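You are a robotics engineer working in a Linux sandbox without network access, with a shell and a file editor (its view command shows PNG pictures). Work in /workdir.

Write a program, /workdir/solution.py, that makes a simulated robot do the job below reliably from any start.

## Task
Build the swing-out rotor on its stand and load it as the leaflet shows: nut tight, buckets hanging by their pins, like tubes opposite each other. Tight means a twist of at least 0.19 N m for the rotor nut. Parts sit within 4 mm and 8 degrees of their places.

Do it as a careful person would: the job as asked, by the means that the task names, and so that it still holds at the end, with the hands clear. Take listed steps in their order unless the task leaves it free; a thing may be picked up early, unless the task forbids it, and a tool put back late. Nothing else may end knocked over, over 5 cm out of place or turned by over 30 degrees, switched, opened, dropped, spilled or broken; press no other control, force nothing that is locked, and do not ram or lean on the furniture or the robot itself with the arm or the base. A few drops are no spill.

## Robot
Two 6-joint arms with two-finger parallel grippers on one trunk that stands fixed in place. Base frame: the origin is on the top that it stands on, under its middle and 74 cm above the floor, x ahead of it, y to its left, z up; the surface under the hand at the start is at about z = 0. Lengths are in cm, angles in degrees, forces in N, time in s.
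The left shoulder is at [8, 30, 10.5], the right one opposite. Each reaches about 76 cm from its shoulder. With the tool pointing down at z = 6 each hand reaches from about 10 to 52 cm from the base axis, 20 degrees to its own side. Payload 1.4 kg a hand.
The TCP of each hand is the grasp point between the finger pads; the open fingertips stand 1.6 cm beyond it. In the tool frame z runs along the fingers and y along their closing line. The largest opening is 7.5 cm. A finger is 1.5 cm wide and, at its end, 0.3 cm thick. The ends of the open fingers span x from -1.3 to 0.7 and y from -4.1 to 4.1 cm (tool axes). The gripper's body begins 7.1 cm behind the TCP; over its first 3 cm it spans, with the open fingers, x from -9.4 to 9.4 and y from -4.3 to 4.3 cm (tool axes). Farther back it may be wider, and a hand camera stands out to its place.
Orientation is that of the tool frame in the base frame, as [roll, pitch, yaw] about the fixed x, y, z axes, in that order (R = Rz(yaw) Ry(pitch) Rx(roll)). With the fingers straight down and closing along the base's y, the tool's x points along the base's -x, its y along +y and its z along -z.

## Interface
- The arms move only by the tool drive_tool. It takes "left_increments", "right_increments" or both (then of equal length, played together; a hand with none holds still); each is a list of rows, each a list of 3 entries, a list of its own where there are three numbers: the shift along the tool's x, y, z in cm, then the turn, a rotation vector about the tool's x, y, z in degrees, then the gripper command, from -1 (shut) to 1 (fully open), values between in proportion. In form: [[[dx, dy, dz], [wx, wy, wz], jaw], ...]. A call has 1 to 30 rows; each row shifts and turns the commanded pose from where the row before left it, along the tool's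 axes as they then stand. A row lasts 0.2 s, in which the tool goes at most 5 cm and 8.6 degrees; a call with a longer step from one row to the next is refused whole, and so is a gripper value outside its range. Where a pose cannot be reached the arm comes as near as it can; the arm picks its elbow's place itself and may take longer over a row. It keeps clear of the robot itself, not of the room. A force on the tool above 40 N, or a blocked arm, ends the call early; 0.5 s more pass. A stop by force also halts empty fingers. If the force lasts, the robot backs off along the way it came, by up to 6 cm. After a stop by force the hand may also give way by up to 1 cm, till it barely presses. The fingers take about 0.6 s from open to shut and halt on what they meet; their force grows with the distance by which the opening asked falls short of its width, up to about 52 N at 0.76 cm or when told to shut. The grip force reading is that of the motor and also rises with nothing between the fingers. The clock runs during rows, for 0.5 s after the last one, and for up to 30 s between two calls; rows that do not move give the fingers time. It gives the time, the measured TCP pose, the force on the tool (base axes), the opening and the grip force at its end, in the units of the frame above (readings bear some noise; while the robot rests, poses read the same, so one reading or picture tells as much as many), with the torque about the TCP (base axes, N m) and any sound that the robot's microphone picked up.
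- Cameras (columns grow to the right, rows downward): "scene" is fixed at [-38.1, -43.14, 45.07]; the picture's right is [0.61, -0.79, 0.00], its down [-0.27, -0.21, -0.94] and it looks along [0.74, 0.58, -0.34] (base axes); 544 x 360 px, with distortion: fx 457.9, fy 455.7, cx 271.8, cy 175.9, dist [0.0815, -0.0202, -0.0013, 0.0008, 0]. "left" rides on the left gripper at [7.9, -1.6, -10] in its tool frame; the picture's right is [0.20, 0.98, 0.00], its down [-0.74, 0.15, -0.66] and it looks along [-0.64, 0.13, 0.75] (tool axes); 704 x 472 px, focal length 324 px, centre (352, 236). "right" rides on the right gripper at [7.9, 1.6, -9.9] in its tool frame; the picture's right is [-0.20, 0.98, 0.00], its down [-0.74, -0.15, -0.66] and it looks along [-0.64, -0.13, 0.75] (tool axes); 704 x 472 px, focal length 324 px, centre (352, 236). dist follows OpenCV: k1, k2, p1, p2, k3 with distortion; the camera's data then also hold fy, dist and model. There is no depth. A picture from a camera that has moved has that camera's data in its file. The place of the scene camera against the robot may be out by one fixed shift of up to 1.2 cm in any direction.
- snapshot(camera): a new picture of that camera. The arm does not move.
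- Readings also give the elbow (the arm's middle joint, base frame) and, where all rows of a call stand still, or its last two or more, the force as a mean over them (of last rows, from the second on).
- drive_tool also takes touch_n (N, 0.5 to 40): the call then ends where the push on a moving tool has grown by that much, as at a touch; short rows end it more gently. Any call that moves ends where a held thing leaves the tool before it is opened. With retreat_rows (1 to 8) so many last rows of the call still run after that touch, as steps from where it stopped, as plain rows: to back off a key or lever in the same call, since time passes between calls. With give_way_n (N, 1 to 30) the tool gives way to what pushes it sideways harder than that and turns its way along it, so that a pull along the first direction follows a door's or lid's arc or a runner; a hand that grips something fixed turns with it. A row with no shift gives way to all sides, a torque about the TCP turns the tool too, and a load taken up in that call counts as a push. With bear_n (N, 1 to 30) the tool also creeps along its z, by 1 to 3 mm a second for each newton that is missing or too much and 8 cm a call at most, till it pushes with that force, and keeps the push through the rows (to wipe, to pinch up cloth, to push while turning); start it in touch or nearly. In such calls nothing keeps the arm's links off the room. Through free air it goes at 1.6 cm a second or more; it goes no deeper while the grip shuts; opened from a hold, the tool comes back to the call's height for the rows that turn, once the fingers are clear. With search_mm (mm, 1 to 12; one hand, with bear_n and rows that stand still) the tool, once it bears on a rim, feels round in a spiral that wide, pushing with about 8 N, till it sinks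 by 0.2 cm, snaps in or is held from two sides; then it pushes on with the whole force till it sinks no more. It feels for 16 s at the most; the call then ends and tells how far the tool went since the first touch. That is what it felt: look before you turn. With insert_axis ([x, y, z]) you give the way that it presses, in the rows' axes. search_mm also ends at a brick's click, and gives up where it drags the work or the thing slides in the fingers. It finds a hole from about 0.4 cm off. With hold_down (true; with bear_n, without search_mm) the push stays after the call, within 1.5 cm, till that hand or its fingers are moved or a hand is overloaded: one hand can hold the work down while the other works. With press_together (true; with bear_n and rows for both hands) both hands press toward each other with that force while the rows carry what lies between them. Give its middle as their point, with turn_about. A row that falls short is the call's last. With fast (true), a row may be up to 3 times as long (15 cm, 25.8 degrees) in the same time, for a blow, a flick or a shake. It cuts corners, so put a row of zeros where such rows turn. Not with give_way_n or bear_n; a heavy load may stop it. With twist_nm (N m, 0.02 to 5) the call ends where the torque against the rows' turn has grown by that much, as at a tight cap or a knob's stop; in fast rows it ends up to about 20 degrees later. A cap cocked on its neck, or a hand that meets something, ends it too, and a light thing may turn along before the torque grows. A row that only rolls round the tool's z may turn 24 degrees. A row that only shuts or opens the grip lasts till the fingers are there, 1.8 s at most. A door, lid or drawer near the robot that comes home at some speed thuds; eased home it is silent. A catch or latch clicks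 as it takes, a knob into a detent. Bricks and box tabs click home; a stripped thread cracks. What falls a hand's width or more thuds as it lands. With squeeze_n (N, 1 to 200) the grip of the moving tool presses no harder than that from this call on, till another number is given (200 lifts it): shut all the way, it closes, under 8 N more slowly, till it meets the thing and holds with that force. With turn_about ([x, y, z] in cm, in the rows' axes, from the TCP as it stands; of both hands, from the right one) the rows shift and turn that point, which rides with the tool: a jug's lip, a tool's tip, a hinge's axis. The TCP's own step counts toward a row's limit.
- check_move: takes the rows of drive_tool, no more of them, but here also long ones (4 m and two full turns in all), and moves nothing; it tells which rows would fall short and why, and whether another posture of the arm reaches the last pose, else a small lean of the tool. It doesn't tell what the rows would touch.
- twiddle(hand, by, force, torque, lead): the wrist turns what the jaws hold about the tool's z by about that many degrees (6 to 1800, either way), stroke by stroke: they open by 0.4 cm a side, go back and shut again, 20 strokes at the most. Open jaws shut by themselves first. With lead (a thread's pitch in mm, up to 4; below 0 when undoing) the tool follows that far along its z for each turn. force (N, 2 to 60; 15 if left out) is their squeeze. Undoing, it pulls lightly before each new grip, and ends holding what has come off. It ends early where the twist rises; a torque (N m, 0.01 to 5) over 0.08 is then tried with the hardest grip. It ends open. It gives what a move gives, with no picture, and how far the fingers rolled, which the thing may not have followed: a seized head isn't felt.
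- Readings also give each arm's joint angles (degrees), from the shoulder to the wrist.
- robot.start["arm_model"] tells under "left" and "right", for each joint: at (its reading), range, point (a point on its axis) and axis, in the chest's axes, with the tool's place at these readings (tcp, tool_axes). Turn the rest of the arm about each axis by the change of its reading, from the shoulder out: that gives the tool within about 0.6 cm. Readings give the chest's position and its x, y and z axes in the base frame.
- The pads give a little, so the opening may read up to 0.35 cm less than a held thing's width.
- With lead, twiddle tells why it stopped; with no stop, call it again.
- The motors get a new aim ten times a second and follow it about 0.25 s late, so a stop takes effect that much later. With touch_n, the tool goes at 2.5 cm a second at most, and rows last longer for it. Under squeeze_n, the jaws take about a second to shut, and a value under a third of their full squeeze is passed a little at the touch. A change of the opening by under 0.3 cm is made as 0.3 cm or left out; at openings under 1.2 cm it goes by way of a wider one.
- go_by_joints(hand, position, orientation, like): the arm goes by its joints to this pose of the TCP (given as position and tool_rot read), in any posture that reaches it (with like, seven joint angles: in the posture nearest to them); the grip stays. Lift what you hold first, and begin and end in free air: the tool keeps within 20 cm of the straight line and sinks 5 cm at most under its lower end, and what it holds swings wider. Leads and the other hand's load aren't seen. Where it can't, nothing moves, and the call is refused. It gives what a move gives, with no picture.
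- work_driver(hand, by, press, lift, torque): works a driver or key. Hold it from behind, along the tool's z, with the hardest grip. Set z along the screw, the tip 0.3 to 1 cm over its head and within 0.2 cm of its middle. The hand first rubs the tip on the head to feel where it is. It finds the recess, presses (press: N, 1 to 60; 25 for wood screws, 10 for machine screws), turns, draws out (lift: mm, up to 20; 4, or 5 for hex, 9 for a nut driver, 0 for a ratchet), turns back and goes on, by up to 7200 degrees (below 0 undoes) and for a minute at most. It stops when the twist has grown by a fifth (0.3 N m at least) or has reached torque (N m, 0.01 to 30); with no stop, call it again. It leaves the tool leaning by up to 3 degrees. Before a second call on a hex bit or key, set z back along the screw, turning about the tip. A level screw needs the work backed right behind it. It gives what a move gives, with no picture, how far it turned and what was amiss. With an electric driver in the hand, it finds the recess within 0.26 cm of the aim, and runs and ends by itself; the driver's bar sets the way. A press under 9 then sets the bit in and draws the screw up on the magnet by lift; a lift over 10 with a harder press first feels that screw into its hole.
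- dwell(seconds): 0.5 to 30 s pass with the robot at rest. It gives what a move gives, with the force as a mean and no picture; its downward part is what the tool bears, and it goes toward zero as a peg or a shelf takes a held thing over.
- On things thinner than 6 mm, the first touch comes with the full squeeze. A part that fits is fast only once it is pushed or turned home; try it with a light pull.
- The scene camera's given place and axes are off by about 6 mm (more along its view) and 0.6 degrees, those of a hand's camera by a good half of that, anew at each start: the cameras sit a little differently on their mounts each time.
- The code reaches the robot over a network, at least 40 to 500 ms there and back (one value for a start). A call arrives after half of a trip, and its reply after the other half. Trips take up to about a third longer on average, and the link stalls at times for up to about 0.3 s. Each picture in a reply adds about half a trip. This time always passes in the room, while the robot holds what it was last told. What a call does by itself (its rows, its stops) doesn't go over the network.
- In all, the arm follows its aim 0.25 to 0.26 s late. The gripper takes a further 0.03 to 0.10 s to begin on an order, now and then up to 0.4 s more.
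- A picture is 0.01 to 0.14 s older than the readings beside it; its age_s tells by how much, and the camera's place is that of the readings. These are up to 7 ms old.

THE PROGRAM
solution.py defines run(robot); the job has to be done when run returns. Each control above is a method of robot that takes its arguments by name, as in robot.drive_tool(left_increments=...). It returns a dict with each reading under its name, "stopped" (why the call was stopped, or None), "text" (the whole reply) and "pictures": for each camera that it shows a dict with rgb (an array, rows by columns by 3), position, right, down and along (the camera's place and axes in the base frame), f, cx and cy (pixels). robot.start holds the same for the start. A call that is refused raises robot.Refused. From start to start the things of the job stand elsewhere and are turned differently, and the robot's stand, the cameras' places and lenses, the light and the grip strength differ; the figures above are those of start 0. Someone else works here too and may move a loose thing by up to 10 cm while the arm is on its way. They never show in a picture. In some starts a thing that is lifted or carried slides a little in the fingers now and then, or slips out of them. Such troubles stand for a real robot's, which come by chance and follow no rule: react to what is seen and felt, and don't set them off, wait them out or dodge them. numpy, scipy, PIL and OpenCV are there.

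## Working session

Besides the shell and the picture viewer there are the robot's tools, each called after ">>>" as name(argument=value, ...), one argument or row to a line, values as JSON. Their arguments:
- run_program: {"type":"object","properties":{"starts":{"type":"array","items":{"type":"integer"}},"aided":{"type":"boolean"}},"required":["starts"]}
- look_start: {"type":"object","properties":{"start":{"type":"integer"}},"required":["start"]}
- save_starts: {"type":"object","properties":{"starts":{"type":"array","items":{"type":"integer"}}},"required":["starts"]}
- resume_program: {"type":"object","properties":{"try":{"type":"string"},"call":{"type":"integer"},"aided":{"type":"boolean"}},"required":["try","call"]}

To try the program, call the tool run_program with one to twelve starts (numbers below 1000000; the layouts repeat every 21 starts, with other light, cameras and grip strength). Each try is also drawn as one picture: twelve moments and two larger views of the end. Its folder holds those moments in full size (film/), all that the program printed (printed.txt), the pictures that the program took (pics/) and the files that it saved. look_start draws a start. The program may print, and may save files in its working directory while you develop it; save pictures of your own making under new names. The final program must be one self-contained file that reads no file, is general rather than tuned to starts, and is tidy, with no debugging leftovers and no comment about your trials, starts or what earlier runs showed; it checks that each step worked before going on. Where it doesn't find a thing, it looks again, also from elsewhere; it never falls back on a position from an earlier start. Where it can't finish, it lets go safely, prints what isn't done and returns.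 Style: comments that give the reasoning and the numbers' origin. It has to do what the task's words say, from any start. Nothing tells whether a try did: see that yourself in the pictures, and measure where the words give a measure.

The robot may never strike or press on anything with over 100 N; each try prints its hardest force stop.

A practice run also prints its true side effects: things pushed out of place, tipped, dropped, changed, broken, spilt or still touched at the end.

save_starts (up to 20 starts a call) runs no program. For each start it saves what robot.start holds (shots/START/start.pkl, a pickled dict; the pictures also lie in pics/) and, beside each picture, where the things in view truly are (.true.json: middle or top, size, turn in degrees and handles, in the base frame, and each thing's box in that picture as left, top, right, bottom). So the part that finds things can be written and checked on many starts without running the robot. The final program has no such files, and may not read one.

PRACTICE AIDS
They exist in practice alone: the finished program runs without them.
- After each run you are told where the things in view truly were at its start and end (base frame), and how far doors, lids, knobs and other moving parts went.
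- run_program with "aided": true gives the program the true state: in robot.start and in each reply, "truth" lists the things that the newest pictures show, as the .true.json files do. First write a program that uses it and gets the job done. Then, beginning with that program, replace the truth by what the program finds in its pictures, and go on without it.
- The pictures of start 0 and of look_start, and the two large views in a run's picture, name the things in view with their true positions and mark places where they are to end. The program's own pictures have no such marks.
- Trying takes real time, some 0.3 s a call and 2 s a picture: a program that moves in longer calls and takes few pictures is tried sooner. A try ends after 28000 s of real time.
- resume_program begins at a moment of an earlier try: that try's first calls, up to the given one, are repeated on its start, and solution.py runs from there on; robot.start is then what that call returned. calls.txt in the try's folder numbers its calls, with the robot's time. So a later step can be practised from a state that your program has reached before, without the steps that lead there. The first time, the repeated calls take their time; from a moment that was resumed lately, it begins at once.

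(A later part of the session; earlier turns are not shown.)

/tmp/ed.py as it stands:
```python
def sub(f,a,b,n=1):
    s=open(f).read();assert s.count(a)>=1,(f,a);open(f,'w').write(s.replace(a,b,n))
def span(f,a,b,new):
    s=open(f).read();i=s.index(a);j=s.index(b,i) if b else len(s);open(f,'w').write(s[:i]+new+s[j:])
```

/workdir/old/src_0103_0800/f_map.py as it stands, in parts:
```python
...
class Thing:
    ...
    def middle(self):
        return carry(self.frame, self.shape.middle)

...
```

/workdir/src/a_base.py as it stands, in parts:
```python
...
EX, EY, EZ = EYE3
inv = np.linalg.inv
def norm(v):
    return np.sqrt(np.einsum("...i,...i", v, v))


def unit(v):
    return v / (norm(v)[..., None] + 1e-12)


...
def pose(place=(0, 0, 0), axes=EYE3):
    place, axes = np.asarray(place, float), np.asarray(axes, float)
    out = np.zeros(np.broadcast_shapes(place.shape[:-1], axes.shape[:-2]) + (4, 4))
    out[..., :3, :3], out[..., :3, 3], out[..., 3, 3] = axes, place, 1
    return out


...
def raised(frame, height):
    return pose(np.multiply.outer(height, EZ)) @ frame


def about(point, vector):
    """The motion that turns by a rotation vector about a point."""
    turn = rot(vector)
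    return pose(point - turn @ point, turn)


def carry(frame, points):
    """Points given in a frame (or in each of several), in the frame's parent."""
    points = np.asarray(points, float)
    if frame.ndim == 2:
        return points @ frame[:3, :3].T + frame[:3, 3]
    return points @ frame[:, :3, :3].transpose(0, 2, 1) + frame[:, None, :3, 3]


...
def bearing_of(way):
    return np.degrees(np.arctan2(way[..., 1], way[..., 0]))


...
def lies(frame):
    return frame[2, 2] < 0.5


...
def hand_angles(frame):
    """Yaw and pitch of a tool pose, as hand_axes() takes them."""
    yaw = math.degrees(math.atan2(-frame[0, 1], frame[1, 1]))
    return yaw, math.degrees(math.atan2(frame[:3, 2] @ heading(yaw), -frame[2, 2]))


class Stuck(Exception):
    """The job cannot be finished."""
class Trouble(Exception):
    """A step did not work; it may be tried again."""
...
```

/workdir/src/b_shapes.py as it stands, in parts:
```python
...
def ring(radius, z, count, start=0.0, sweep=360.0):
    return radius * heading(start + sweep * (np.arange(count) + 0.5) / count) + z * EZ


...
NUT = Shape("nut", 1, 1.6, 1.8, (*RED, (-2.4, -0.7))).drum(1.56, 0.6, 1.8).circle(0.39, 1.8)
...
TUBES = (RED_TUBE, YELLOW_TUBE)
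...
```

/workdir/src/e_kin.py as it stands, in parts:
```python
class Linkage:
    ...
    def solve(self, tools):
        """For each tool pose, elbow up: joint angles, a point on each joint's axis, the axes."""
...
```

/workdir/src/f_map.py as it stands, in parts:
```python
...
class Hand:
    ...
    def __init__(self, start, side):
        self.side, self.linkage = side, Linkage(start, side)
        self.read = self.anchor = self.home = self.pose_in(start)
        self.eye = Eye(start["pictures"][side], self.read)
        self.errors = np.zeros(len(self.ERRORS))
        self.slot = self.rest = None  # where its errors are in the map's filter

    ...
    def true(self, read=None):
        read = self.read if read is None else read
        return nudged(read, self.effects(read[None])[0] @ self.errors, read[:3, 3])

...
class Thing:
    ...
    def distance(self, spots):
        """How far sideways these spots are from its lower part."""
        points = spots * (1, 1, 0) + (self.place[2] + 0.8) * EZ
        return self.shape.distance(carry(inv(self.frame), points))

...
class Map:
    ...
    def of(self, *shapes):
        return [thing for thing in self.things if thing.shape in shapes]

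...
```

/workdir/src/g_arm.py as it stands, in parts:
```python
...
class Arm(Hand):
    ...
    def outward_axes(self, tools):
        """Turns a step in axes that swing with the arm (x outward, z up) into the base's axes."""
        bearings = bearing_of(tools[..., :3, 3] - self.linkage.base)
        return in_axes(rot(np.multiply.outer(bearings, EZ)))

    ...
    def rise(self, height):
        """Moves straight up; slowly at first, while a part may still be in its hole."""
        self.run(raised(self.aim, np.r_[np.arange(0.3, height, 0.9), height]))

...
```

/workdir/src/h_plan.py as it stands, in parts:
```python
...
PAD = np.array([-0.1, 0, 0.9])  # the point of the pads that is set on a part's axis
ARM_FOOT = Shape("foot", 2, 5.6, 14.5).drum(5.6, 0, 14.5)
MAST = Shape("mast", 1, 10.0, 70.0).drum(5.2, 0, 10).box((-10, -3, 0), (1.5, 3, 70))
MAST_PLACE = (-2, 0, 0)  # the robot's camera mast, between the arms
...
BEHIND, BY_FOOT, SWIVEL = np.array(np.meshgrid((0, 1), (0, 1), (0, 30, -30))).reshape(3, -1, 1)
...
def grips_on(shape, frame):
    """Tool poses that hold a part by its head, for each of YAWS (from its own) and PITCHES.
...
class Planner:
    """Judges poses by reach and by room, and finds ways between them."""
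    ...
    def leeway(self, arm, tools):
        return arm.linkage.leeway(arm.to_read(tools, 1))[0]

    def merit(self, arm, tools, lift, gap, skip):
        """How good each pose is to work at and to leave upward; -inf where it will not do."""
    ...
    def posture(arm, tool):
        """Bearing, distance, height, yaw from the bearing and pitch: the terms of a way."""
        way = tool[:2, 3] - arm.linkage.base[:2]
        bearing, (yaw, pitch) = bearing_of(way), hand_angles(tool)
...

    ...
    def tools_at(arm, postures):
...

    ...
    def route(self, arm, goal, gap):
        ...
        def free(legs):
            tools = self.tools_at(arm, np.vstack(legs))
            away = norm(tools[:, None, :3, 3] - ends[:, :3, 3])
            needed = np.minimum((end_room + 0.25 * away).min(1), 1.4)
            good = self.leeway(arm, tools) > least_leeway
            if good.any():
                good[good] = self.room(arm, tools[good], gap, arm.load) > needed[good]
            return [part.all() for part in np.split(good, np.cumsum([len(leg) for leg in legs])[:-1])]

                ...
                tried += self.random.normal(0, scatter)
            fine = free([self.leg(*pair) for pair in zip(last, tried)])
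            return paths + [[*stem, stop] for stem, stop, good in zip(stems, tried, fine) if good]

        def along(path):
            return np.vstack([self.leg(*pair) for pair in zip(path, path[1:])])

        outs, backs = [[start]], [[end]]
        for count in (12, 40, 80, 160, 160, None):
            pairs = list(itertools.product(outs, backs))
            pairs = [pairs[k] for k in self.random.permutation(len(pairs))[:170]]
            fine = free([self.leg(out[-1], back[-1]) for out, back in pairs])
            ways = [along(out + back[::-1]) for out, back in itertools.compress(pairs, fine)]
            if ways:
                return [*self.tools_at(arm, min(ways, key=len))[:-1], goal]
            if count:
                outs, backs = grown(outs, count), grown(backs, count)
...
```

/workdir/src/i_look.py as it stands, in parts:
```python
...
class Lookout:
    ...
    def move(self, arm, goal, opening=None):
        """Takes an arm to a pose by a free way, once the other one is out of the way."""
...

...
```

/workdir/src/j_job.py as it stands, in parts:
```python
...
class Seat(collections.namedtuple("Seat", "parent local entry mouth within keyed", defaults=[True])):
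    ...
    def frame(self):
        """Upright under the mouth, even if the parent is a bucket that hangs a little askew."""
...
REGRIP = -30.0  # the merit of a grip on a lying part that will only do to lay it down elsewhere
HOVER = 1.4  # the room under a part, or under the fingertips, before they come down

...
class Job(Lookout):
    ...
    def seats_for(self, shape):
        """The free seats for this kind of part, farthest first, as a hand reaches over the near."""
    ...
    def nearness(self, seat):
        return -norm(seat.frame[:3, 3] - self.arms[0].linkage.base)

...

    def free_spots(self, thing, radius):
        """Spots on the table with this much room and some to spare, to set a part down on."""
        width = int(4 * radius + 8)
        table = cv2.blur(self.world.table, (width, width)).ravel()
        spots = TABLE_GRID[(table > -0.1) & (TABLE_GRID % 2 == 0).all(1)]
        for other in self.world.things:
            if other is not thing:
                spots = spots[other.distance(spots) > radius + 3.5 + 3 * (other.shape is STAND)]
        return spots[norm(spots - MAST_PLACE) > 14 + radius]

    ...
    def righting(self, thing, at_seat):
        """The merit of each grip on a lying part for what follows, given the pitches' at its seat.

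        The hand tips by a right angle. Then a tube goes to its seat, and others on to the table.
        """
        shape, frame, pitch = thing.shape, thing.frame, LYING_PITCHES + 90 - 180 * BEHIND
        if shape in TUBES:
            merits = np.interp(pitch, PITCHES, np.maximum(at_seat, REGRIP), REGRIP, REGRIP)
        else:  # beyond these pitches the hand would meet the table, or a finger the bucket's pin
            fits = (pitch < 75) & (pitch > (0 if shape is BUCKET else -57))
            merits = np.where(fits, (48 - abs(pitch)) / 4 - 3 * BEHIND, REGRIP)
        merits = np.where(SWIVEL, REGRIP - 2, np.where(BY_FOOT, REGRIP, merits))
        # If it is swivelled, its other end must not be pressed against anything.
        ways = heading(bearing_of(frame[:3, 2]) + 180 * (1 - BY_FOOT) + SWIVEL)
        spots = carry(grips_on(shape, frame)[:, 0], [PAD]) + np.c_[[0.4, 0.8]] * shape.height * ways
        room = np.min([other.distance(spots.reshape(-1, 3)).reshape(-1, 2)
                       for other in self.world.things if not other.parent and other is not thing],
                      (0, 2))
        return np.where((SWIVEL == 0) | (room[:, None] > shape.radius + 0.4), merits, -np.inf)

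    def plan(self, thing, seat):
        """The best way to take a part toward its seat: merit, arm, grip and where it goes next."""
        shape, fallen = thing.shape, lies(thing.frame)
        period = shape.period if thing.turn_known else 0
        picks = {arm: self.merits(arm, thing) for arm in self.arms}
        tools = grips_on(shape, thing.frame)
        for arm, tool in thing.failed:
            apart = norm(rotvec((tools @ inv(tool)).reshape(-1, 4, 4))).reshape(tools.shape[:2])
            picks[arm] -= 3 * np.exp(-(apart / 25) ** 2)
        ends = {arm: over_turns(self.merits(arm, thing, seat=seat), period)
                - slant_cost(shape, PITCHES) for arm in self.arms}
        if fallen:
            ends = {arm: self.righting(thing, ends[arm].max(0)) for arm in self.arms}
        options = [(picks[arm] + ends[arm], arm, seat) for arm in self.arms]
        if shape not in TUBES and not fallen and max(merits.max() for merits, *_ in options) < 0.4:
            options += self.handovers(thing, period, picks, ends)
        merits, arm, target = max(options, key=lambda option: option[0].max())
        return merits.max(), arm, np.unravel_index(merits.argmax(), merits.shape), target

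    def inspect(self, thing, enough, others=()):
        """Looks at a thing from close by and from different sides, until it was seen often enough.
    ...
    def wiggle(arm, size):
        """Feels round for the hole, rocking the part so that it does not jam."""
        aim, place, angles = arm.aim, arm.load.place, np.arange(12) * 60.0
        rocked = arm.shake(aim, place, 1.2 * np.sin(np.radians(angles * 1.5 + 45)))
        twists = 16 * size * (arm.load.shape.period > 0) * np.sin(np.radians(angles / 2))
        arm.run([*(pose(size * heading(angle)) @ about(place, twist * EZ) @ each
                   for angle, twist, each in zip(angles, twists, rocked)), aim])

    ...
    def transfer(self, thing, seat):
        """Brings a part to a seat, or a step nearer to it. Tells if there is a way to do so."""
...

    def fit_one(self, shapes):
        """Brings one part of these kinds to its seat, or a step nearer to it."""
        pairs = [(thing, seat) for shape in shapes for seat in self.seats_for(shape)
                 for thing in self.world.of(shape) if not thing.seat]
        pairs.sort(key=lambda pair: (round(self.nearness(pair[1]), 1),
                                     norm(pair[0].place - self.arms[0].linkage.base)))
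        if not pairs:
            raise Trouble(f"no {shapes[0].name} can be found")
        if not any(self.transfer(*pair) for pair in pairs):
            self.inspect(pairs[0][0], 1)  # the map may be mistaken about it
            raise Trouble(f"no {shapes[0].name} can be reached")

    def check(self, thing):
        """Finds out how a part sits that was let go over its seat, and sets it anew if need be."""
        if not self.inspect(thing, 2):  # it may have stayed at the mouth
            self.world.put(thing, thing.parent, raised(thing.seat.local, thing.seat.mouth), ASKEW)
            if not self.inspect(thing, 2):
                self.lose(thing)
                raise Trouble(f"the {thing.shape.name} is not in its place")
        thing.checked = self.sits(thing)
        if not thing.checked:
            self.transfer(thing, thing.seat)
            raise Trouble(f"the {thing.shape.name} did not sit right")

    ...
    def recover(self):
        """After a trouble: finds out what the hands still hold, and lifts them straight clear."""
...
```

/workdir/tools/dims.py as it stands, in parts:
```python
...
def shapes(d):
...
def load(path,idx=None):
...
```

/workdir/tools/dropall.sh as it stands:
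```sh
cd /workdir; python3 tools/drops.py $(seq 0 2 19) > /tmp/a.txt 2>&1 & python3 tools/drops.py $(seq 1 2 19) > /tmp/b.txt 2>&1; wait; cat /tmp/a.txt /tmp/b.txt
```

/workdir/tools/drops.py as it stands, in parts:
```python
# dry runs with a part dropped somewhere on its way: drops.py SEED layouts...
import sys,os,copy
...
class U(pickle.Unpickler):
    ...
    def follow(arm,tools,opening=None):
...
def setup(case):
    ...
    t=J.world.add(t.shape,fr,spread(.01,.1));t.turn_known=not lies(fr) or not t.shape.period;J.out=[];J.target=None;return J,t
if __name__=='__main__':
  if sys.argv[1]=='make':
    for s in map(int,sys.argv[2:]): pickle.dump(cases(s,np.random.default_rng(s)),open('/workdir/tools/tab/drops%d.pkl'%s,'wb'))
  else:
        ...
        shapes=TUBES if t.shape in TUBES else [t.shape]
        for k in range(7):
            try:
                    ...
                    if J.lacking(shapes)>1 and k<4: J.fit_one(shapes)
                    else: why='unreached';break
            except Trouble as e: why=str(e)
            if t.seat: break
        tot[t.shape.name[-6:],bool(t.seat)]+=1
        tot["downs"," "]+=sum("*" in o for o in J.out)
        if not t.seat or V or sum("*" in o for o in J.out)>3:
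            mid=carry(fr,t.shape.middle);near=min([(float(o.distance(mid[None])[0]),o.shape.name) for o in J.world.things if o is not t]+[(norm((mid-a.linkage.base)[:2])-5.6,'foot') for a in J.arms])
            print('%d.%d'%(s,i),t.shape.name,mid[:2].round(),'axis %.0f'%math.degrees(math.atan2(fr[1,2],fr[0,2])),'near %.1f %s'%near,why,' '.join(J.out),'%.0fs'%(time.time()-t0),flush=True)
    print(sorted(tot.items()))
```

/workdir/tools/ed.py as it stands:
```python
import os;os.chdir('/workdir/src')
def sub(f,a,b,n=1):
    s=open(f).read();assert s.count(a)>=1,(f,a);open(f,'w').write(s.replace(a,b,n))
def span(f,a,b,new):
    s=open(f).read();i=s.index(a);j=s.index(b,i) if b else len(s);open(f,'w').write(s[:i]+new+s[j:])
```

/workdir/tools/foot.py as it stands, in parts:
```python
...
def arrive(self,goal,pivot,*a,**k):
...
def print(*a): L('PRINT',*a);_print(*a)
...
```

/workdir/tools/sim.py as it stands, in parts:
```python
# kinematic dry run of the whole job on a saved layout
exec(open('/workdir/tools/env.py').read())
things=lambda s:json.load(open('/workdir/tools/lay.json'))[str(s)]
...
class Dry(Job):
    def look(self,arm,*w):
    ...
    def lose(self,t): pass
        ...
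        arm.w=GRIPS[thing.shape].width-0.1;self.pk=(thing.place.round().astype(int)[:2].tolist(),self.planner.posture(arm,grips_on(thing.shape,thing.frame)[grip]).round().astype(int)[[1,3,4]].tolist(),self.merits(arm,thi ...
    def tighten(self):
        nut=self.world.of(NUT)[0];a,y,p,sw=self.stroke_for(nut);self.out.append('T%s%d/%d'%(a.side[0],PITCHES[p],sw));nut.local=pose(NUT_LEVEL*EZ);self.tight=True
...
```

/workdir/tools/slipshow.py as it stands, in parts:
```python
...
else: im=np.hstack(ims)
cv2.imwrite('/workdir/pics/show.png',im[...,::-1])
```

```bash
cd /workdir && cat > /tmp/e.py <<'E'
exec(open('/workdir/tools/ed.py').read())
sub('j_job.py','''HOVER = 1.4''','''PUSH = 5.0  # how far a part is pushed at a time; it soon veers off the fingertips
HOVER = 1.4''')
sub('j_job.py','''    def free_spots(self''','''    def room_at(self, spots, thing):
        """How far each of these spots on the table is from all that stands there but one thing."""
        return np.min([other.distance(spots.reshape(-1, 3)) for other in self.world.things
                       if not other.parent and other is not thing], 0).reshape(spots.shape[:-1])

    def free_spots(self''')
span('j_job.py','''        room = np.min([other.distance(spots.reshape(-1, 3)).reshape(-1, 2)''','''    def plan(self''','''        free = self.room_at(spots, thing).min(1, keepdims=True) > shape.radius + 0.4
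        return np.where((SWIVEL == 0) | free, merits, -np.inf)

''')
sub('j_job.py','''    def fit_one(self''','''    def pushes(self, thing):
        """Ways to push a part toward the open table: merit, arm, first tool pose, and its shift."""
        shape, lift = thing.shape, 2 * thing.shape.radius
        body = carry(thing.frame, np.outer(np.linspace(0, 2, 7), shape.middle)) * (1, 1, 0)
        goals = self.free_spots(thing, 7.0)
        goals = goals[np.any([abs(norm(goals - arm.linkage.base) - 34) < 12 for arm in self.arms], 0)]
        for way in ring(1, 0, 18):
            track = body + np.outer(np.linspace(0, PUSH, 4), way)[:, None]
            room = self.room_at(track, thing).min(1)
            before, after = norm(goals - track[[0, -1], 3, None]).min(1, initial=99)
            if before - after < 0.5 or room.min() < min(room[0], shape.radius + 1) - 0.1:
                continue
            behind = body[3] - np.outer(np.arange(0, 12, 0.5), way)
            start = behind[np.argmax(norm(behind[:, None] - body).min(1) > shape.radius + 1.5)]
            tools, shift = grips_on(NUT, pose(start)), (PUSH + 1.5) * way  # as low as for the nut
            for arm in self.arms:
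                merits = np.min([self.planner.merit(arm, pose(share * shift) @ tools, lift, 0.0,
                                                    [thing] * bool(share)) for share in (0, 0.5, 1)], 0)
                best = np.unravel_index(merits.argmax(), merits.shape)
                yield before - after + merits[best] / 2, arm, tools[best], shift

    def nudge(self, thing):
        """Pushes a part that no grip can reach a little way, with the tips of the shut fingers."""
        options = [option for option in self.pushes(thing) if np.isfinite(option[0])]
        if not options:
            raise Trouble(f"the {thing.shape.name} can't be reached")
        _, arm, tool, shift = max(options, key=lambda option: option[0])
        place, lift = thing.place, 2 * thing.shape.radius
        self.move(arm, raised(tool, lift), 0.0)
        if self.look(arm, thing)[0] is False or norm(thing.place - place) > 1:
            raise Trouble(f"the {thing.shape.name} is not where it was")
        arm.arrive(tool, tool[:3, 3], 0.2, tries=2)
        self.lose(thing)
        arm.follow(pose(np.outer([*np.linspace(0, 1, 24), 1, 0.85], shift)) @ tool)
        arm.rise(lift)

    def fit_one(self''')
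span('j_job.py','''            self.inspect(pairs[0][0], 1)''','''    def check(self''','''            thing = pairs[self.planner.random.integers(len(pairs))][0]
            if thing.shape in TUBES and not lies(thing.frame) or self.planner.random.random() < 0:
                self.inspect(thing, 1)  # the map may be mistaken about it
                raise Trouble(f"the {thing.shape.name} can't be reached")
            self.nudge(thing)

''')
os.chdir('/workdir/tools')
sub('sim.py','''    def tighten(self):''','''    def nudge(self,t):
        o=[x for x in self.pushes(t) if np.isfinite(x[0])];self.pushes=lambda t:o
        try: Job.nudge(self,t)
        finally: del self.pushes
        _,arm,tool,sh=max(o,key=lambda x:x[0]);t.local=pose(unit(sh)*(PUSH-0.5))@t.local;self.out.append('push%s%d'%(arm.side[0].upper(),hand_angles(tool)[1]))
    def tighten(self):''')
sub('drops.py',"else: why='unreached';break","else: J.nudge(t)")
sub('drops.py',"range(7)","range(12)")
sub('drops.py','''or sum("*" in o for o in J.out)>3:''','''or sum("*" in o for o in J.out)>3 or "push" in ' '.join(J.out):''')
sub('drops.py',"print('%d.%d'%(s,i),","print('ok' if t.seat else 'FAIL','%d.%d'%(s,i),")
E
python3 /tmp/e.py; time bash tools/dropall.sh
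```

```text
FAIL 0.5 yellow tube [46. 18.] axis 35 near 3.2 bucket the yellow tube can't be reached yL48 rR48 rL54 pushL-12 7s
FAIL 0.6 red tube [37. 10.] axis -15 near 0.9 rotor the red tube can't be reached rR48 yL48 13s
FAIL 2.7 sleeve [42.  6.] axis -25 near 2.9 rack the sleeve can't be reached  1s
FAIL 2.9 red tube [30. 25.] axis -145 near 2.4 rotor the red tube can't be reached yL30 12s
FAIL 2.10 yellow tube [27.  7.] axis 125 near 2.3 rotor the yellow tube can't be reached  12s
FAIL 4.1 bucket [41. 10.] axis 105 near 0.6 rotor the bucket can't be reached bL18 bL18 bL36 7s
FAIL 4.6 sleeve [30. -0.] axis 135 near 0.8 rotor the sleeve can't be reached sR24 sR42 15s
ok 4.9 yellow tube [45. 11.] axis -25 near 4.0 rotor  yL48 rR30(b43) rR48 pushL0 yL30* yL-30 3s
FAIL 10.9 yellow tube [ 44. -13.] axis -115 near 1.9 rack the yellow tube can't be reached yR30 rR24 rR42 7s
FAIL 12.7 red tube [19.  8.] axis 155 near 4.0 rotor no free way for the left arm  8s
FAIL 18.2 nut [31.  9.] axis 0 near 1.6 sleeve the nut can't be reached  9s
[(('bucket', False), 1), (('bucket', True), 24), (('collar', True), 4), (('d tube', False), 3), (('d tube', True), 12), (('downs', ' '), 82), (('nut', False), 1), (('nut', True), 6), (('rotor', True), 7), (('sleeve', False), 2), (('sleeve', True), 21), (('w tube', False), 3), (('w tube', True), 14), (('washer', True), 4)]
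FAIL 1.7 yellow tube [33. -0.] axis -165 near 0.4 rotor the yellow tube can't be reached yR30(b37) rR30 rR42(b43) 12s
FAIL 1.8 red tube [32. 13.] axis -5 near 0.2 bucket the red tube can't be reached yR30(b39) 13s
ok 5.2 sleeve [29.  5.] axis 145 near 3.6 rotor  sL18 sL24 sR36 pushR42 sL0* sR42* sL18 5s
FAIL 9.1 bucket [52. 17.] axis -75 near 3.5 leaflet the bucket can't be reached bL18 bL18 bL12 pushR48 5s
FAIL 9.3 yellow tube [45.  8.] axis -105 near 2.8 rotor the yellow tube can't be reached yL30(b44) rL30 rL36 2s
FAIL 11.8 sleeve [30. 18.] axis -95 near 1.8 stand the sleeve can't be reached sL36 sL24 sL24 11s
FAIL 11.11 yellow tube [42.  9.] axis 35 near 0.0 bucket the yellow tube can't be reached yL36 rL36 rL36 5s
FAIL 15.5 bucket [32. 22.] axis -175 near 3.4 rotor the bucket can't be reached  9s
[(('bucket', False), 2), (('bucket', True), 23), (('collar', True), 3), (('d tube', False), 1), (('d tube', True), 13), (('downs', ' '), 80), (('nut', True), 6), (('rotor', True), 5), (('sleeve', False), 1), (('sleeve', True), 23), (('w tube', False), 3), (('w tube', True), 11), (('washer', True), 4)]
real	2m28.941s
user	4m6.299s
sys	0m1.237s
```

```bash
cd /workdir && cat > /tmp/top.py <<'E'
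import sys;A=sys.argv[1:];sys.argv=['x']
exec(open('/workdir/tools/drops.py').read().split("if __name__=='__main__':\n  if sys")[0])
ims=[]
for c in A:
    s,i=map(int,c.split('.'));J,t=setup(pickle.load(open('/workdir/tools/tab/drops%d.pkl'%s,'rb'))[i])
    mid=carry(t.frame,t.shape.middle);g=np.arange(-20,20,0.125);X,Y=np.meshgrid(mid[0]-g,mid[1]-g,indexing='ij');im=np.full((len(g),len(g),3),230,np.uint8)
    sol=[(o.shape,o.frame,o is t) for o in J.world.things]+[(MAST,pose(MAST_PLACE),0)]+[(ARM_FOOT,pose(a.linkage.base*(1,1,0)),0) for a in J.arms]
    for z in (0.7,1.1,3,6.9,8.3,10.5,12,15.5):
        P3=np.c_[X.ravel(),Y.ravel(),np.full(X.size,z)]
        for sh,fr,me in sol:
            m=(sh.distance(carry(inv(fr),P3))<1e-6).reshape(X.shape);im[m]=(0,0,255) if me else (200-12*z,170-10*z,120-7*z)
    for a in J.arms:
        d=unit((a.linkage.base-mid)*(1,1,0));cv2.line(im,(160,160),(int(160-d[1]*200),int(160-d[0]*200)),(0,160,0),1)
    o=list(J.pushes(t))
    for m,a,tool,sh in o:
        p=(mid-carry(tool,PAD))*8+160;cv2.arrowedLine(im,(int(p[1]),int(p[0])),(int(p[1]-sh[1]*3),int(p[0]-sh[0]*3)),(0,200,0) if np.isfinite(m) else (200,0,200),1)
    cv2.putText(im,'%s %s L%.0f R%.0f'%(c,mid[:2].round(),*[norm((a.linkage.base-mid)[:2]) for a in J.arms]),(3,14),0,.5,(0,0,0),1);im[0]=im[:,0]=0;ims.append(im)
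while len(ims)%5: ims.append(0*ims[0])
cv2.imwrite('/workdir/pics/show.png',np.vstack([np.hstack(ims[i:i+5]) for i in range(0,len(ims),5)]))
E
python3 /tmp/top.py 0.5 0.6 2.7 2.9 2.10 4.1 4.6 10.9 18.2 1.7 1.8 9.1 9.3 11.8 15.5
```

```text
(no output)
```

View /workdir/pics/show.png

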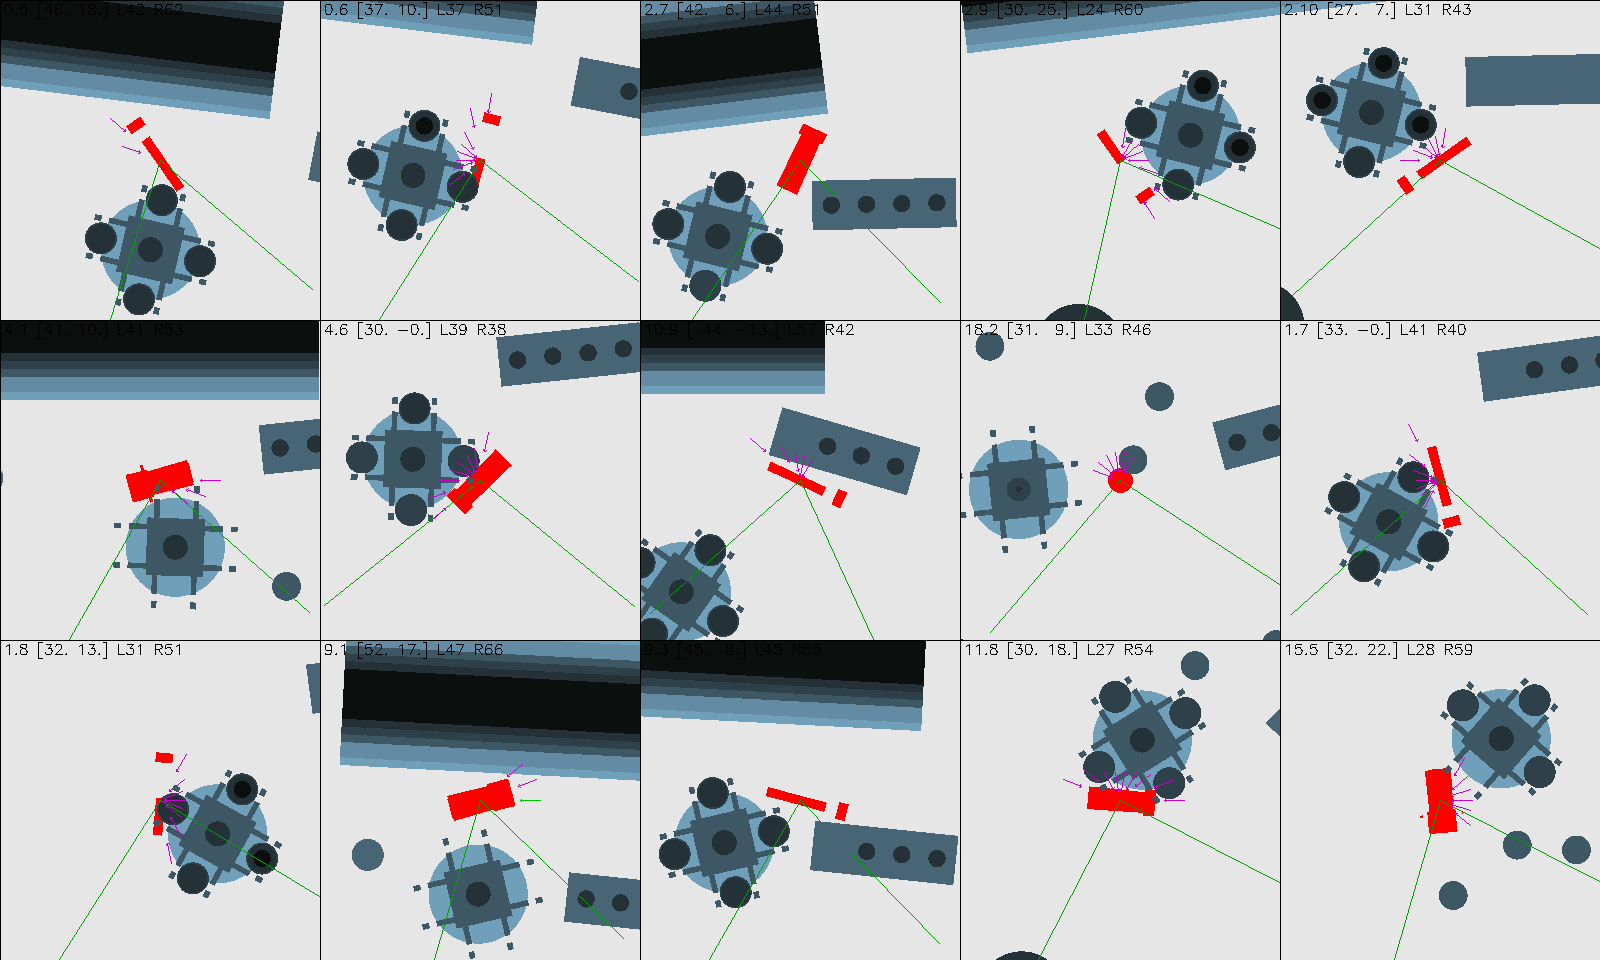

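```bash
cd /workdir && cat > /tmp/e.py <<'E'
exec(open('/workdir/tools/ed.py').read())
span('j_job.py','''    def pushes(self''','''    def fit_one(self''','''    def pushes(self, thing):
        """Ways to push a part toward the open table: gain, and first and last spot of the push."""
        shape, along = thing.shape, np.linspace(-1, 1, 7)
        body = carry(thing.frame, np.outer(1 + along, shape.middle)) * (1, 1, 0)
        across = np.cross(thing.frame[:3, 2], EZ)
        goals = self.free_spots(thing, 9.0)
        goals = goals[np.any([abs(norm(goals - arm.linkage.base) - 34) < 12 for arm in self.arms], 0)]
        for way, k, length in itertools.product(ring(1, 0, 18), (1, 3, 5), (2.5, 5)):
            # A rod that is pushed off its middle turns about a point beyond that.
            swing = (1 + 3 * along[k] * along) / (1 + 3 * along[k] ** 2) - 1
            moves = way + np.outer(swing, across) * (across @ way)
            track = body + np.multiply.outer(np.linspace(0, length, 4), moves)
            room = self.room_at(track, thing).min(1)
            before, after = norm(goals - track[[0, -1], :, None]).min((1, 2), initial=99)
            if before - after > 0.4 and room.min() > min(room[0], shape.radius + 0.5) - 0.2:
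                behind = body[k] - np.outer(np.arange(0, 15, 0.5), way)
                start = behind[np.argmax(norm(behind[:, None] - body).min(1) > shape.radius + 1.3)]
                yield before - after, start, (length + 1.0) * way, track[-1]

    def push_options(self, thing):
        options = []
        for gain, start, shift, end in sorted(self.pushes(thing), key=lambda push: -push[0]):
            tools = grips_on(NUT, pose(start))  # as low as for the nut
            for arm in self.arms:
                merits = self.planner.merit(arm, tools, 2 * thing.shape.radius, 0.0, ())
                for share in (1, 0.5):
                    fit = np.isfinite(merits)
                    if fit.any():
                        merits[fit] = np.minimum(merits[fit], self.planner.merit(arm, pose(share * shift) @ tools[fit], 0, 0.0, [thing]))
                best = np.unravel_index(merits.argmax(), merits.shape)
                if np.isfinite(merits[best]):
                    options.append((gain + merits[best] / 2, arm, tools[best], shift, end))
            if len(options) > 3:
                break
        return options

    def nudge(self, thing):
        """Pushes a part that no grip can reach a little way, with the tips of the shut fingers."""
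        options = self.push_options(thing)
        if not options:
            raise Trouble(f"the {thing.shape.name} can't be reached")
        _, arm, tool, shift, end = max(options, key=lambda option: option[0])
        place, lift = thing.place, 2 * thing.shape.radius
        self.move(arm, raised(tool, lift), 0.0)
        if self.look(arm, thing)[0] is False or norm(thing.place - place) > 1:
            raise Trouble(f"the {thing.shape.name} is not where it was")
        arm.arrive(tool, tool[:3, 3], 0.2, tries=2)
        self.lose(thing)
        arm.follow(pose(np.outer([*np.linspace(0, 1, 24), 1, 0.5, 0], shift)) @ tool)
        arm.rise(lift)

''')
os.chdir('/workdir/tools')
span('sim.py','''    def nudge(self,t):''','''    def tighten(self):''','''    def nudge(self,t):
        o=self.push_options(t);self.push_options=lambda t:o
        if not o: raise Stuck('unreached')
        try: Job.nudge(self,t)
        finally: del self.push_options
        _,arm,tool,sh,end=max(o,key=lambda x:x[0]);m=carry(t.frame,t.shape.middle)
        t.local=pose((end[3]-m)*(1,1,0))@about(m,lies(t.frame)*(bearing_of(end[-1]-end[0])-bearing_of(t.frame[:3,2]))*EZ)@t.local;self.out.append('push%s%d'%(arm.side[0].upper(),hand_angles(tool)[1]))
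''')
sub('drops.py',"            except Trouble as e: why=str(e)\n","            except Trouble as e: why=str(e)\n            except Stuck as e: why=str(e);break\n")
E
python3 /tmp/e.py; time bash tools/dropall.sh
```

```text
ok 0.5 yellow tube [46. 18.] axis 35 near 3.2 bucket  yL48 rR48 rL54 pushL18 yL12* yL-30 2s
ok 0.6 red tube [37. 10.] axis -15 near 0.9 rotor  rR48 yL48 pushL0 rL0* rL-30 4s
ok 2.7 sleeve [42.  6.] axis -25 near 2.9 rack  pushL11 pushL11 sR-18* sL18 2s
ok 2.9 red tube [30. 25.] axis -145 near 2.4 rotor  yL30 pushL42 rL-30* rL-30 3s
ok 2.10 yellow tube [27.  7.] axis 125 near 2.3 rotor  pushR42 yL0* yL-30 2s
FAIL 4.1 bucket [41. 10.] axis 105 near 0.6 rotor unreached bL18 bL18 bL36 3s
FAIL 4.6 sleeve [30. -0.] axis 135 near 0.8 rotor unreached sR24 sR42 3s
ok 4.9 yellow tube [45. 11.] axis -25 near 4.0 rotor  yL48 rR30(b43) rR48 pushL0 yL30* yL-36 3s
ok 10.9 yellow tube [ 44. -13.] axis -115 near 1.9 rack  yR30 rR24 rR42 pushR42 pushR-11 yR-36 3s
FAIL 12.7 red tube [19.  8.] axis 155 near 4.0 rotor no free way for the left arm  7s
FAIL 18.2 nut [31.  9.] axis 0 near 1.6 sleeve unreached  1s
[(('bucket', False), 1), (('bucket', True), 24), (('collar', True), 4), (('d tube', False), 1), (('d tube', True), 14), (('downs', ' '), 87), (('nut', False), 1), (('nut', True), 6), (('rotor', True), 7), (('sleeve', False), 1), (('sleeve', True), 22), (('w tube', True), 17), (('washer', True), 4)]
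FAIL 1.7 yellow tube [33. -0.] axis -165 near 0.4 rotor unreached yR30(b37) rR30 rR42(b43) pushL-6 5s
FAIL 1.8 red tube [32. 13.] axis -5 near 0.2 bucket unreached yR30(b39) pushL-11 4s
ok 5.2 sleeve [29.  5.] axis 145 near 3.6 rotor  sL18 sL24 sR36 pushR48 sL-12* sL-30* sL18 4s
FAIL 9.1 bucket [52. 17.] axis -75 near 3.5 leaflet unreached bL18 bL18 bL12 pushR48 3s
FAIL 9.3 yellow tube [45.  8.] axis -105 near 2.8 rotor unreached yL30(b44) rL30 rL36 1s
ok 11.8 sleeve [30. 18.] axis -95 near 1.8 stand  sL36 sL24 sL24 pushL42 sL-24* sL-18* sL18 4s
FAIL 11.11 yellow tube [42.  9.] axis 35 near 0.0 bucket unreached yL36 rL36 rL36 2s
ok 15.5 bucket [32. 22.] axis -175 near 3.4 rotor  pushL-6 bL-30* bL-36* bL12 2s
[(('bucket', False), 1), (('bucket', True), 24), (('collar', True), 3), (('d tube', False), 1), (('d tube', True), 13), (('downs', ' '), 84), (('nut', True), 6), (('rotor', True), 5), (('sleeve', True), 24), (('w tube', False), 3), (('w tube', True), 11), (('washer', True), 4)]
real	1m27.224s
user	2m37.268s
sys	0m0.928s
```

```bash
cd /workdir && cat /tmp/ex.py; cat > /tmp/ex2.py <<'E'
import sys;A=sys.argv[1:];sys.argv=['x']
exec(open('/workdir/tools/drops.py').read().split("if __name__=='__main__':\n  if sys")[0])
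s,i=map(int,A[0].split('.'));J,t=setup(pickle.load(open('/workdir/tools/tab/drops%d.pkl'%s,'rb'))[i])
_r=Planner.route
def route(self,arm,goal,gap):
    e=np.array([arm.true(),goal]);print(arm.side,[self.posture(arm,x).round() for x in e],self.room(arm,e,gap,arm.load),self.leeway(arm,e),arm.linkage.solve(e)[0].round().tolist(),bool(arm.load));return _r(self,arm,goal,gap)
Planner.route=route
for k in range(6):
    try:
        h=[a for a in J.arms if a.load]
        J.place(h[0]) if h else J.transfer(t,J.seats_for(t.shape)[0])
    except Trouble as e: print(e);J.recover()
print(J.arms[0].linkage.range)
E
python3 /tmp/ex2.py 12.7
```

```text
src=open('/workdir/tools/drops.py').read().split("if __name__=='__main__':\n  if")
exec(src[0])
_r=Planner.route
def r(self,arm,goal,gap):
    try: return _r(self,arm,goal,gap)
    except NoWay:
        e=np.array([arm.true(),goal]);print('  noway',self.posture(arm,e[0]).round(),self.posture(arm,e[1]).round(),self.room(arm,e,gap,arm.load),self.leeway(arm,e),bool(arm.load));raise
Planner.route=r
exec("if 1:\n  if"+src[1])
right [array([66., 38., 25., -3., 36.]), array([-55.,  21.,  22.,   0.,  18.])] [4. 4.] [9.91 5.57] [[67.0, 6.0, 73.0, 65.0, 92.0, 3.0], [-55.0, -16.0, 96.0, 82.0, 90.0, 0.0]] False
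left [array([55., 21., 22.,  0., 18.]), array([ -70.,   21.,   12., -135.,  -36.])] [4. 4.] [ 5.57 19.7 ] [[-55.0, -16.0, 95.0, 82.0, 90.0, -0.0], [108.0, -29.0, 140.0, 64.0, 126.0, -98.0]] False
left [array([ -70.,   21.,   12., -135.,  -36.]), array([-48.,  20.,  22.,   4.,  52.])] [2.05 1.68] [19.7 19.8] [[108.0, -29.0, 139.0, 65.0, 126.0, -98.0], [52.0, -50.0, 123.0, 55.0, 97.0, 5.0]] True
no free way for the left arm
left [array([ -70.,   21.,   15., -135.,  -36.]), array([-48.,  20.,  22.,   4.,  52.])] [4.   1.68] [16.42 19.8 ] [[108.0, -29.0, 133.0, 72.0, 126.0, -98.0], [52.0, -50.0, 123.0, 55.0, 97.0, 5.0]] True
no free way for the left arm
left [array([ -70.,   21.,   15., -135.,  -36.]), array([-48.,  20.,  22.,   4.,  52.])] [4.   1.68] [16.42 19.8 ] [[108.0, -29.0, 133.0, 72.0, 126.0, -98.0], [52.0, -50.0, 123.0, 55.0, 97.0, 5.0]] True
no free way for the left arm
left [array([ -70.,   21.,   15., -135.,  -36.]), array([-20.,  19.,  22.,   7.,  52.])] [4.   1.96] [16.42 19.79] [[108.0, -29.0, 133.0, 72.0, 126.0, -98.0], [28.0, -52.0, 123.0, 58.0, 102.0, 9.0]] True
no free way for the left arm
left [array([ -70.,   21.,   15., -135.,  -36.]), array([ 14.,  32.,   4.,  66., -38.])] [4.  1.9] [16.42  6.19] [[108.0, -29.0, 133.0, 72.0, 126.0, -98.0], [-32.0, 42.0, 84.0, 82.0, 63.0, 41.0]] True
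no free way for the left arm
left [array([ -70.,   21.,   15., -135.,  -36.]), array([  9.,  35.,   4.,  71., -38.])] [4.  1.9] [16.42  4.65] [[108.0, -29.0, 133.0, 72.0, 126.0, -98.0], [-27.0, 46.0, 75.0, 83.0, 61.0, 46.0]] True
no free way for the left arm
[[-148.  173.]
 [ -88.  118.]
 [   2.  175.]
 [ -88.   88.]
 [   2.  178.]
 [-118.  118.]]
```

```bash
cd /workdir && cat > /tmp/ex3.py <<'E'
import sys;sys.argv=['x']
exec(open('/workdir/tools/drops.py').read().split("if __name__=='__main__':\n  if sys")[0])
J,t=setup(pickle.load(open('/workdir/tools/tab/drops12.pkl','rb'))[7])
try: J.transfer(t,J.seats_for(t.shape)[0])
except Trouble: pass
a=J.arms[0];P_=J.planner
for z in (12,16,20,24):
  print('z',z)
  for pitch in (-36,-15,5,25,50):
    T=P_.tools_at(a,[(-70,21,z,y,pitch) for y in range(-135,10,15)]);print(pitch,P_.leeway(a,T).round(),P_.room(a,T,a.gap,a.load).round(1))
E
python3 /tmp/ex3.py
```

```text
z 12
-36 [ 21.  18.  12.   7.   2.  -3.  -7. -10. -12. -12.] [ 2.  -0.7 -1.1 -3.6 -3.3 -1.1  0.7  2.3  1.7  1.8]
-15 [ 4. 16. 14. 11.  9.  7.  5.  4.  3.  2.] [ 2.1 -0.2 -1.1 -0.4 -0.3 -0.5  1.2  3.6  4.   4. ]
5 [-11.   5.  10.  12.  14.  15.  16.  17.  17.  17.] [2.8 1.3 0.8 1.7 2.3 2.  2.8 3.  3.  3. ]
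25 [-25. -11.   2.   8.  14.  20.  20.  20.  21.  21.] [0.9 0.9 0.9 0.9 0.9 0.9 0.9 0.9 0.9 0.9]
50 [-41. -32. -22.  -8.   5.  18.  22.  24.  24.  25.] [ 0.1 -1.5 -1.  -1.8 -2.1 -1.7  0.1  0.1 -0.9 -0.9]
z 16
-36 [ 14.   9.   3.  -2.  -7. -12. -16. -19. -20. -21.] [ 4.   1.7  0.1 -3.6 -3.3 -0.4  1.6  0.3 -0.3 -0.2]
-15 [ 4.  7.  4.  2. -0. -2. -4. -5. -6. -7.] [ 2.  -0.4 -1.1  0.4  0.3 -0.4  1.1  3.7  3.2  3.2]
5 [-11.  -0.   1.   3.   5.   6.   7.   8.   8.   8.] [ 2.5  0.8 -0.6  0.6  1.3  0.7  1.6  4.   4.   4. ]
25 [-25. -11.  -7.  -1.   5.  11.  16.  18.  19.  19.] [4.  4.  3.8 3.3 4.  4.  4.  4.  4.  4. ]
50 [-41. -32. -22. -15.  -4.   9.  20.  22.  22.  23.] [ 4.   2.   1.5  1.1  1.9  2.   4.   1.6 -0.2 -0.3]
z 20
-36 [  6.  -0.  -6. -12. -16. -21. -25. -28. -30. -30.] [ 4.   4.   0.1 -3.6 -3.3 -0.4  0.1 -1.3 -2.  -1.8]
-15 [  0.  -2.  -4.  -7.  -9. -11. -13. -15. -16. -16.] [4.  2.  1.9 0.4 0.3 2.  3.1 1.6 0.8 0.9]
5 [-11.  -9.  -7.  -6.  -4.  -3.  -2.  -1.  -1.  -1.] [2.7 1.2 0.7 1.7 2.3 1.9 2.7 4.  4.  4. ]
25 [-25. -20. -16. -10.  -4.   2.   8.  12.  15.  16.] [4.  4.  2.7 3.1 3.8 4.  4.  4.  4.  4. ]
50 [-41. -37. -32. -24. -13.   0.  15.  20.  20.  21.] [4. 4. 4. 4. 4. 4. 4. 4. 3. 3.]
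z 24
-36 [ -3.  -9. -15. -21. -26. -30. -35. -38. -40. -41.] [ 4.   4.   0.1 -3.6 -3.3 -0.4 -0.4 -1.7 -2.2 -1.9]
-15 [ -8. -11. -13. -16. -19. -21. -23. -25. -26. -26.] [ 4.   4.   2.9  0.4  0.3  2.4  1.4 -0.4 -1.4 -1.3]
5 [-19. -18. -17. -15. -14. -12. -12. -11. -10. -10.] [4.  4.  4.  4.  4.  4.  4.  3.1 2.2 2.3]
25 [-34. -30. -25. -19. -13.  -7.  -1.   4.   6.   7.] [4. 4. 4. 4. 4. 4. 4. 4. 4. 4.]
50 [-51. -47. -41. -33. -22.  -8.   7.  17.  18.  18.] [4. 4. 4. 4. 4. 4. 4. 4. 4. 4.]
```

```bash
cd /workdir && cat > /tmp/e.py <<'E'
exec(open('/workdir/tools/ed.py').read())
sub('h_plan.py',"(end_room + 0.25 * away).min(1), 1.4)","(end_room + 0.25 * away).min(1), margin)")
sub('h_plan.py',"for count in (12, 40, 80, 160, 160, None):","for count, margin in zip((12, 40, 80, 160, 160, 160, None), (1.4, 1.4, 1.4, 1.4, 1, 1, 1)):")
sub('j_job.py','''PUSH = 5.0  # how far a part is pushed at a time; it soon veers off the fingertips\n''','')
span('j_job.py','''    def pushes(self''','''    def check(self''','''    def pushes(self, thing):
        """Pushes that bring a part nearer to the open table: by how much, from where, which way."""
        shape, along = thing.shape, np.linspace(-1, 1, 7)
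        body = carry(thing.frame, np.outer(1 + along, shape.middle)) * (1, 1, 0)
        across = np.cross(thing.frame[:3, 2], EZ)
        goals = self.free_spots(thing, 9.0)
        goals = goals[np.any([abs(norm(goals - arm.foot) - 33) < 12 for arm in self.arms], 0)]
        # They are short, as the part soon veers off the fingertips.
        for way, k, length in itertools.product(ring(1, 0, 18), (1, 3, 5), (2.5, 5)):
            # A rod that is pushed near one end turns about a point beyond its middle.
            swing = (1 + 3 * along[k] * along) / (1 + 3 * along[k] ** 2) - 1
            moves = way + np.outer(swing, across) * (across @ way)
            track = body + np.multiply.outer(np.linspace(0, length, 4), moves)
            room = self.room_at(track, thing).min(1)
            before, after = norm(goals - track[[0, -1], :, None]).min((1, 2), initial=99)
            if before - after > 0.4 and room.min() > min(room[0], shape.radius + 0.5) - 0.2:
                behind = body[k] - np.outer(np.arange(0, 15, 0.5), way)
                clear = norm(behind[:, None] - body).min(1) > shape.radius + 1.3
                yield before - after, behind[clear.argmax()], (length + 1.0) * way

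    def best_push(self, thing, lift):
        """The arm, its first tool pose and its shift, among the few best pushes that can be made."""
        options = []
        for gain, start, shift in sorted(self.pushes(thing), key=lambda push: -push[0]):
            tools = grips_on(NUT, pose(start))  # the fingertips go as low as for the nut
            for arm in self.arms if len(options) < 4 else ():
                merits = self.planner.merit(arm, tools, lift, 0.0, ())
                fit = np.isfinite(merits)
                if fit.any():
                    later = pose([[shift / 2], [shift]]) @ tools[fit]
                    merits = np.r_[[merits[fit]], self.planner.merit(arm, later, 0, 0.0, [thing])].min(0)
                    if np.isfinite(merits.max()):
                        options.append((gain + merits.max() / 2, arm, tools[fit][merits.argmax()], shift))
        return max(options, key=lambda option: option[0])[1:] if options else None

    def nudge(self, thing):
        """Pushes a part that no grip can reach with the shut fingers. Tells if there is a way to."""
        place, lift = thing.place, 2 * thing.shape.radius
        racked = thing.shape in TUBES and not lies(thing.frame)
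        push = not racked and self.best_push(thing, lift)
        if push:
            arm, tool, shift = push
            self.move(arm, raised(tool, lift), 0.0)
            if self.look(arm, thing)[0] is False or norm(thing.place - place) > 1:
                raise Trouble(f"the {thing.shape.name} is not where it was")
            arm.arrive(tool, tool[:3, 3], 0.2, tries=2)
            self.lose(thing)
            arm.follow(pose(np.outer([*np.linspace(0, 1, 24), 1, 0.5, 0], shift)) @ tool)
            arm.rise(lift)
        return bool(push)

    def fit_one(self, shapes):
        """Brings one part of these kinds to its seat, or a step nearer to it."""
        pairs = [(thing, seat) for shape in shapes for seat in self.seats_for(shape)
                 for thing in self.world.of(shape) if not thing.seat]
        pairs.sort(key=lambda pair: (round(self.nearness(pair[1]), 1),
                                     norm(pair[0].place - self.arms[0].foot)))
        if not pairs:
            raise Trouble(f"no {shapes[0].name} can be found")
        if not any(self.transfer(*pair) for pair in pairs) and not self.nudge(pairs[0][0]):
            self.inspect(pairs[0][0], 1)  # the map may be mistaken about it
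            raise Trouble(f"no {shapes[0].name} can be reached")

''')
sub('f_map.py','''        self.read = self.anchor = self.home''','''        self.foot = self.linkage.base * (1, 1, 0)
        self.read = self.anchor = self.home''')
import re
for f in ('h_plan.py','j_job.py'):
    s=open(f).read();s=re.sub(r'(\w+)\.linkage\.base \* \(1, 1, 0\)',r'\1.foot',s);s=s.replace('arm.linkage.base','arm.foot').replace('self.arms[0].linkage.base','self.arms[0].foot');open(f,'w').write(s)
sub('g_arm.py','self.linkage.base','self.foot')
os.chdir('/workdir/tools')
span('sim.py','''    def nudge(self,t):''','''    def tighten(self):''','''    def best_push(self,t,lift):
        r=self.bp=Job.best_push(self,t,lift);return r
    def nudge(self,t):
        if not Job.nudge(self,t): raise Stuck('unreached')
        arm,tool,sh=self.bp;m=carry(t.frame,t.shape.middle);way=unit(sh);L=norm(sh)-1;ax=t.frame[:3,2]*(1,1,0);ac=np.cross(ax,EZ)
        u=np.clip(np.cross(carry(tool,PAD)-m,way)[2]/(np.cross(ax,way)[2]+1e-6)/(t.shape.height/2),-.67,.67);al=np.r_[-1,0,1.]
        end=carry(t.frame,np.outer(1+al,t.shape.middle))+L*(way+np.outer((1+3*u*al)/(1+3*u*u)-1,ac)*(ac@way))
        t.local=pose((end[1]-m)*(1,1,0))@about(m,lies(t.frame)*(bearing_of(end[-1]-end[0])-bearing_of(t.frame[:3,2]))*EZ)@t.local;self.out.append('push%s%d'%(arm.side[0].upper(),hand_angles(tool)[1]))
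''')
E
python3 /tmp/e.py; grep -n "\.foot" src/*.py | cut -c1-150; time bash tools/dropall.sh | grep -v ^ok
```

```text
src/f_map.py:22:        self.foot = self.linkage.base * (1, 1, 0)
src/g_arm.py:64:        bearings = bearing_of(tools[..., :3, 3] - self.foot)
src/h_plan.py:96:                   (ARM_FOOT, pose(other.foot), True, 3.5),
src/h_plan.py:97:                   (ARM_FOOT, pose(arm.foot), hand, 0.0)]
src/h_plan.py:114:        own = np.minimum(own, ARM_FOOT.distance(middles[:, camera] - arm.foot) - 3.3)
src/h_plan.py:131:        outward = unit((tools[:, :3, 3] - arm.foot) * (1, 1, 0))
src/h_plan.py:142:        way = tool[:2, 3] - arm.foot[:2]
src/h_plan.py:149:        places = arm.foot + out[:, None] * heading(bearing)
src/j_job.py:122:        return -norm(seat.frame[:3, 3] - self.arms[0].foot)
src/j_job.py:159:            cost = sum((norm(spots - each.foot) - best) ** 2
src/j_job.py:447:        shape, base = arm.load.shape, arm.foot
src/j_job.py:505:        goals = goals[np.any([abs(norm(goals - arm.foot) - 33) < 12 for arm in self.arms], 0)]
src/j_job.py:555:                                     norm(pair[0].place - self.arms[0].foot)))
Traceback (most recent call last):
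  File "/workdir/tools/drops.py", line 49, in <module>
    elif not any(J.transfer(t,seat) for seat in J.seats_for(t.shape)[:2]):
                                                ~~~~~~~~~~~^^^^^^^^^
  File "/workdir/src/j_job.py", line 119, in seats_for
    return sorted(filter(allowed, seats), key=self.nearness)
  File "/workdir/src/j_job.py", line 122, in nearness
    return -norm(seat.frame[:3, 3] - self.arms[0].foot)
                                     ^^^^^^^^^^^^^^^^^
AttributeError: 'Arm' object has no attribute 'foot'. Did you mean: 'robot'?
Traceback (most recent call last):
  File "/workdir/tools/drops.py", line 49, in <module>
    elif not any(J.transfer(t,seat) for seat in J.seats_for(t.shape)[:2]):
                                                ~~~~~~~~~~~^^^^^^^^^
  File "/workdir/src/j_job.py", line 119, in seats_for
    return sorted(filter(allowed, seats), key=self.nearness)
  File "/workdir/src/j_job.py", line 122, in nearness
    return -norm(seat.frame[:3, 3] - self.arms[0].foot)
                                     ^^^^^^^^^^^^^^^^^
AttributeError: 'Arm' object has no attribute 'foot'. Did you mean: 'robot'?
real	0m0.455s
user	0m0.658s
sys	0m0.113s
```

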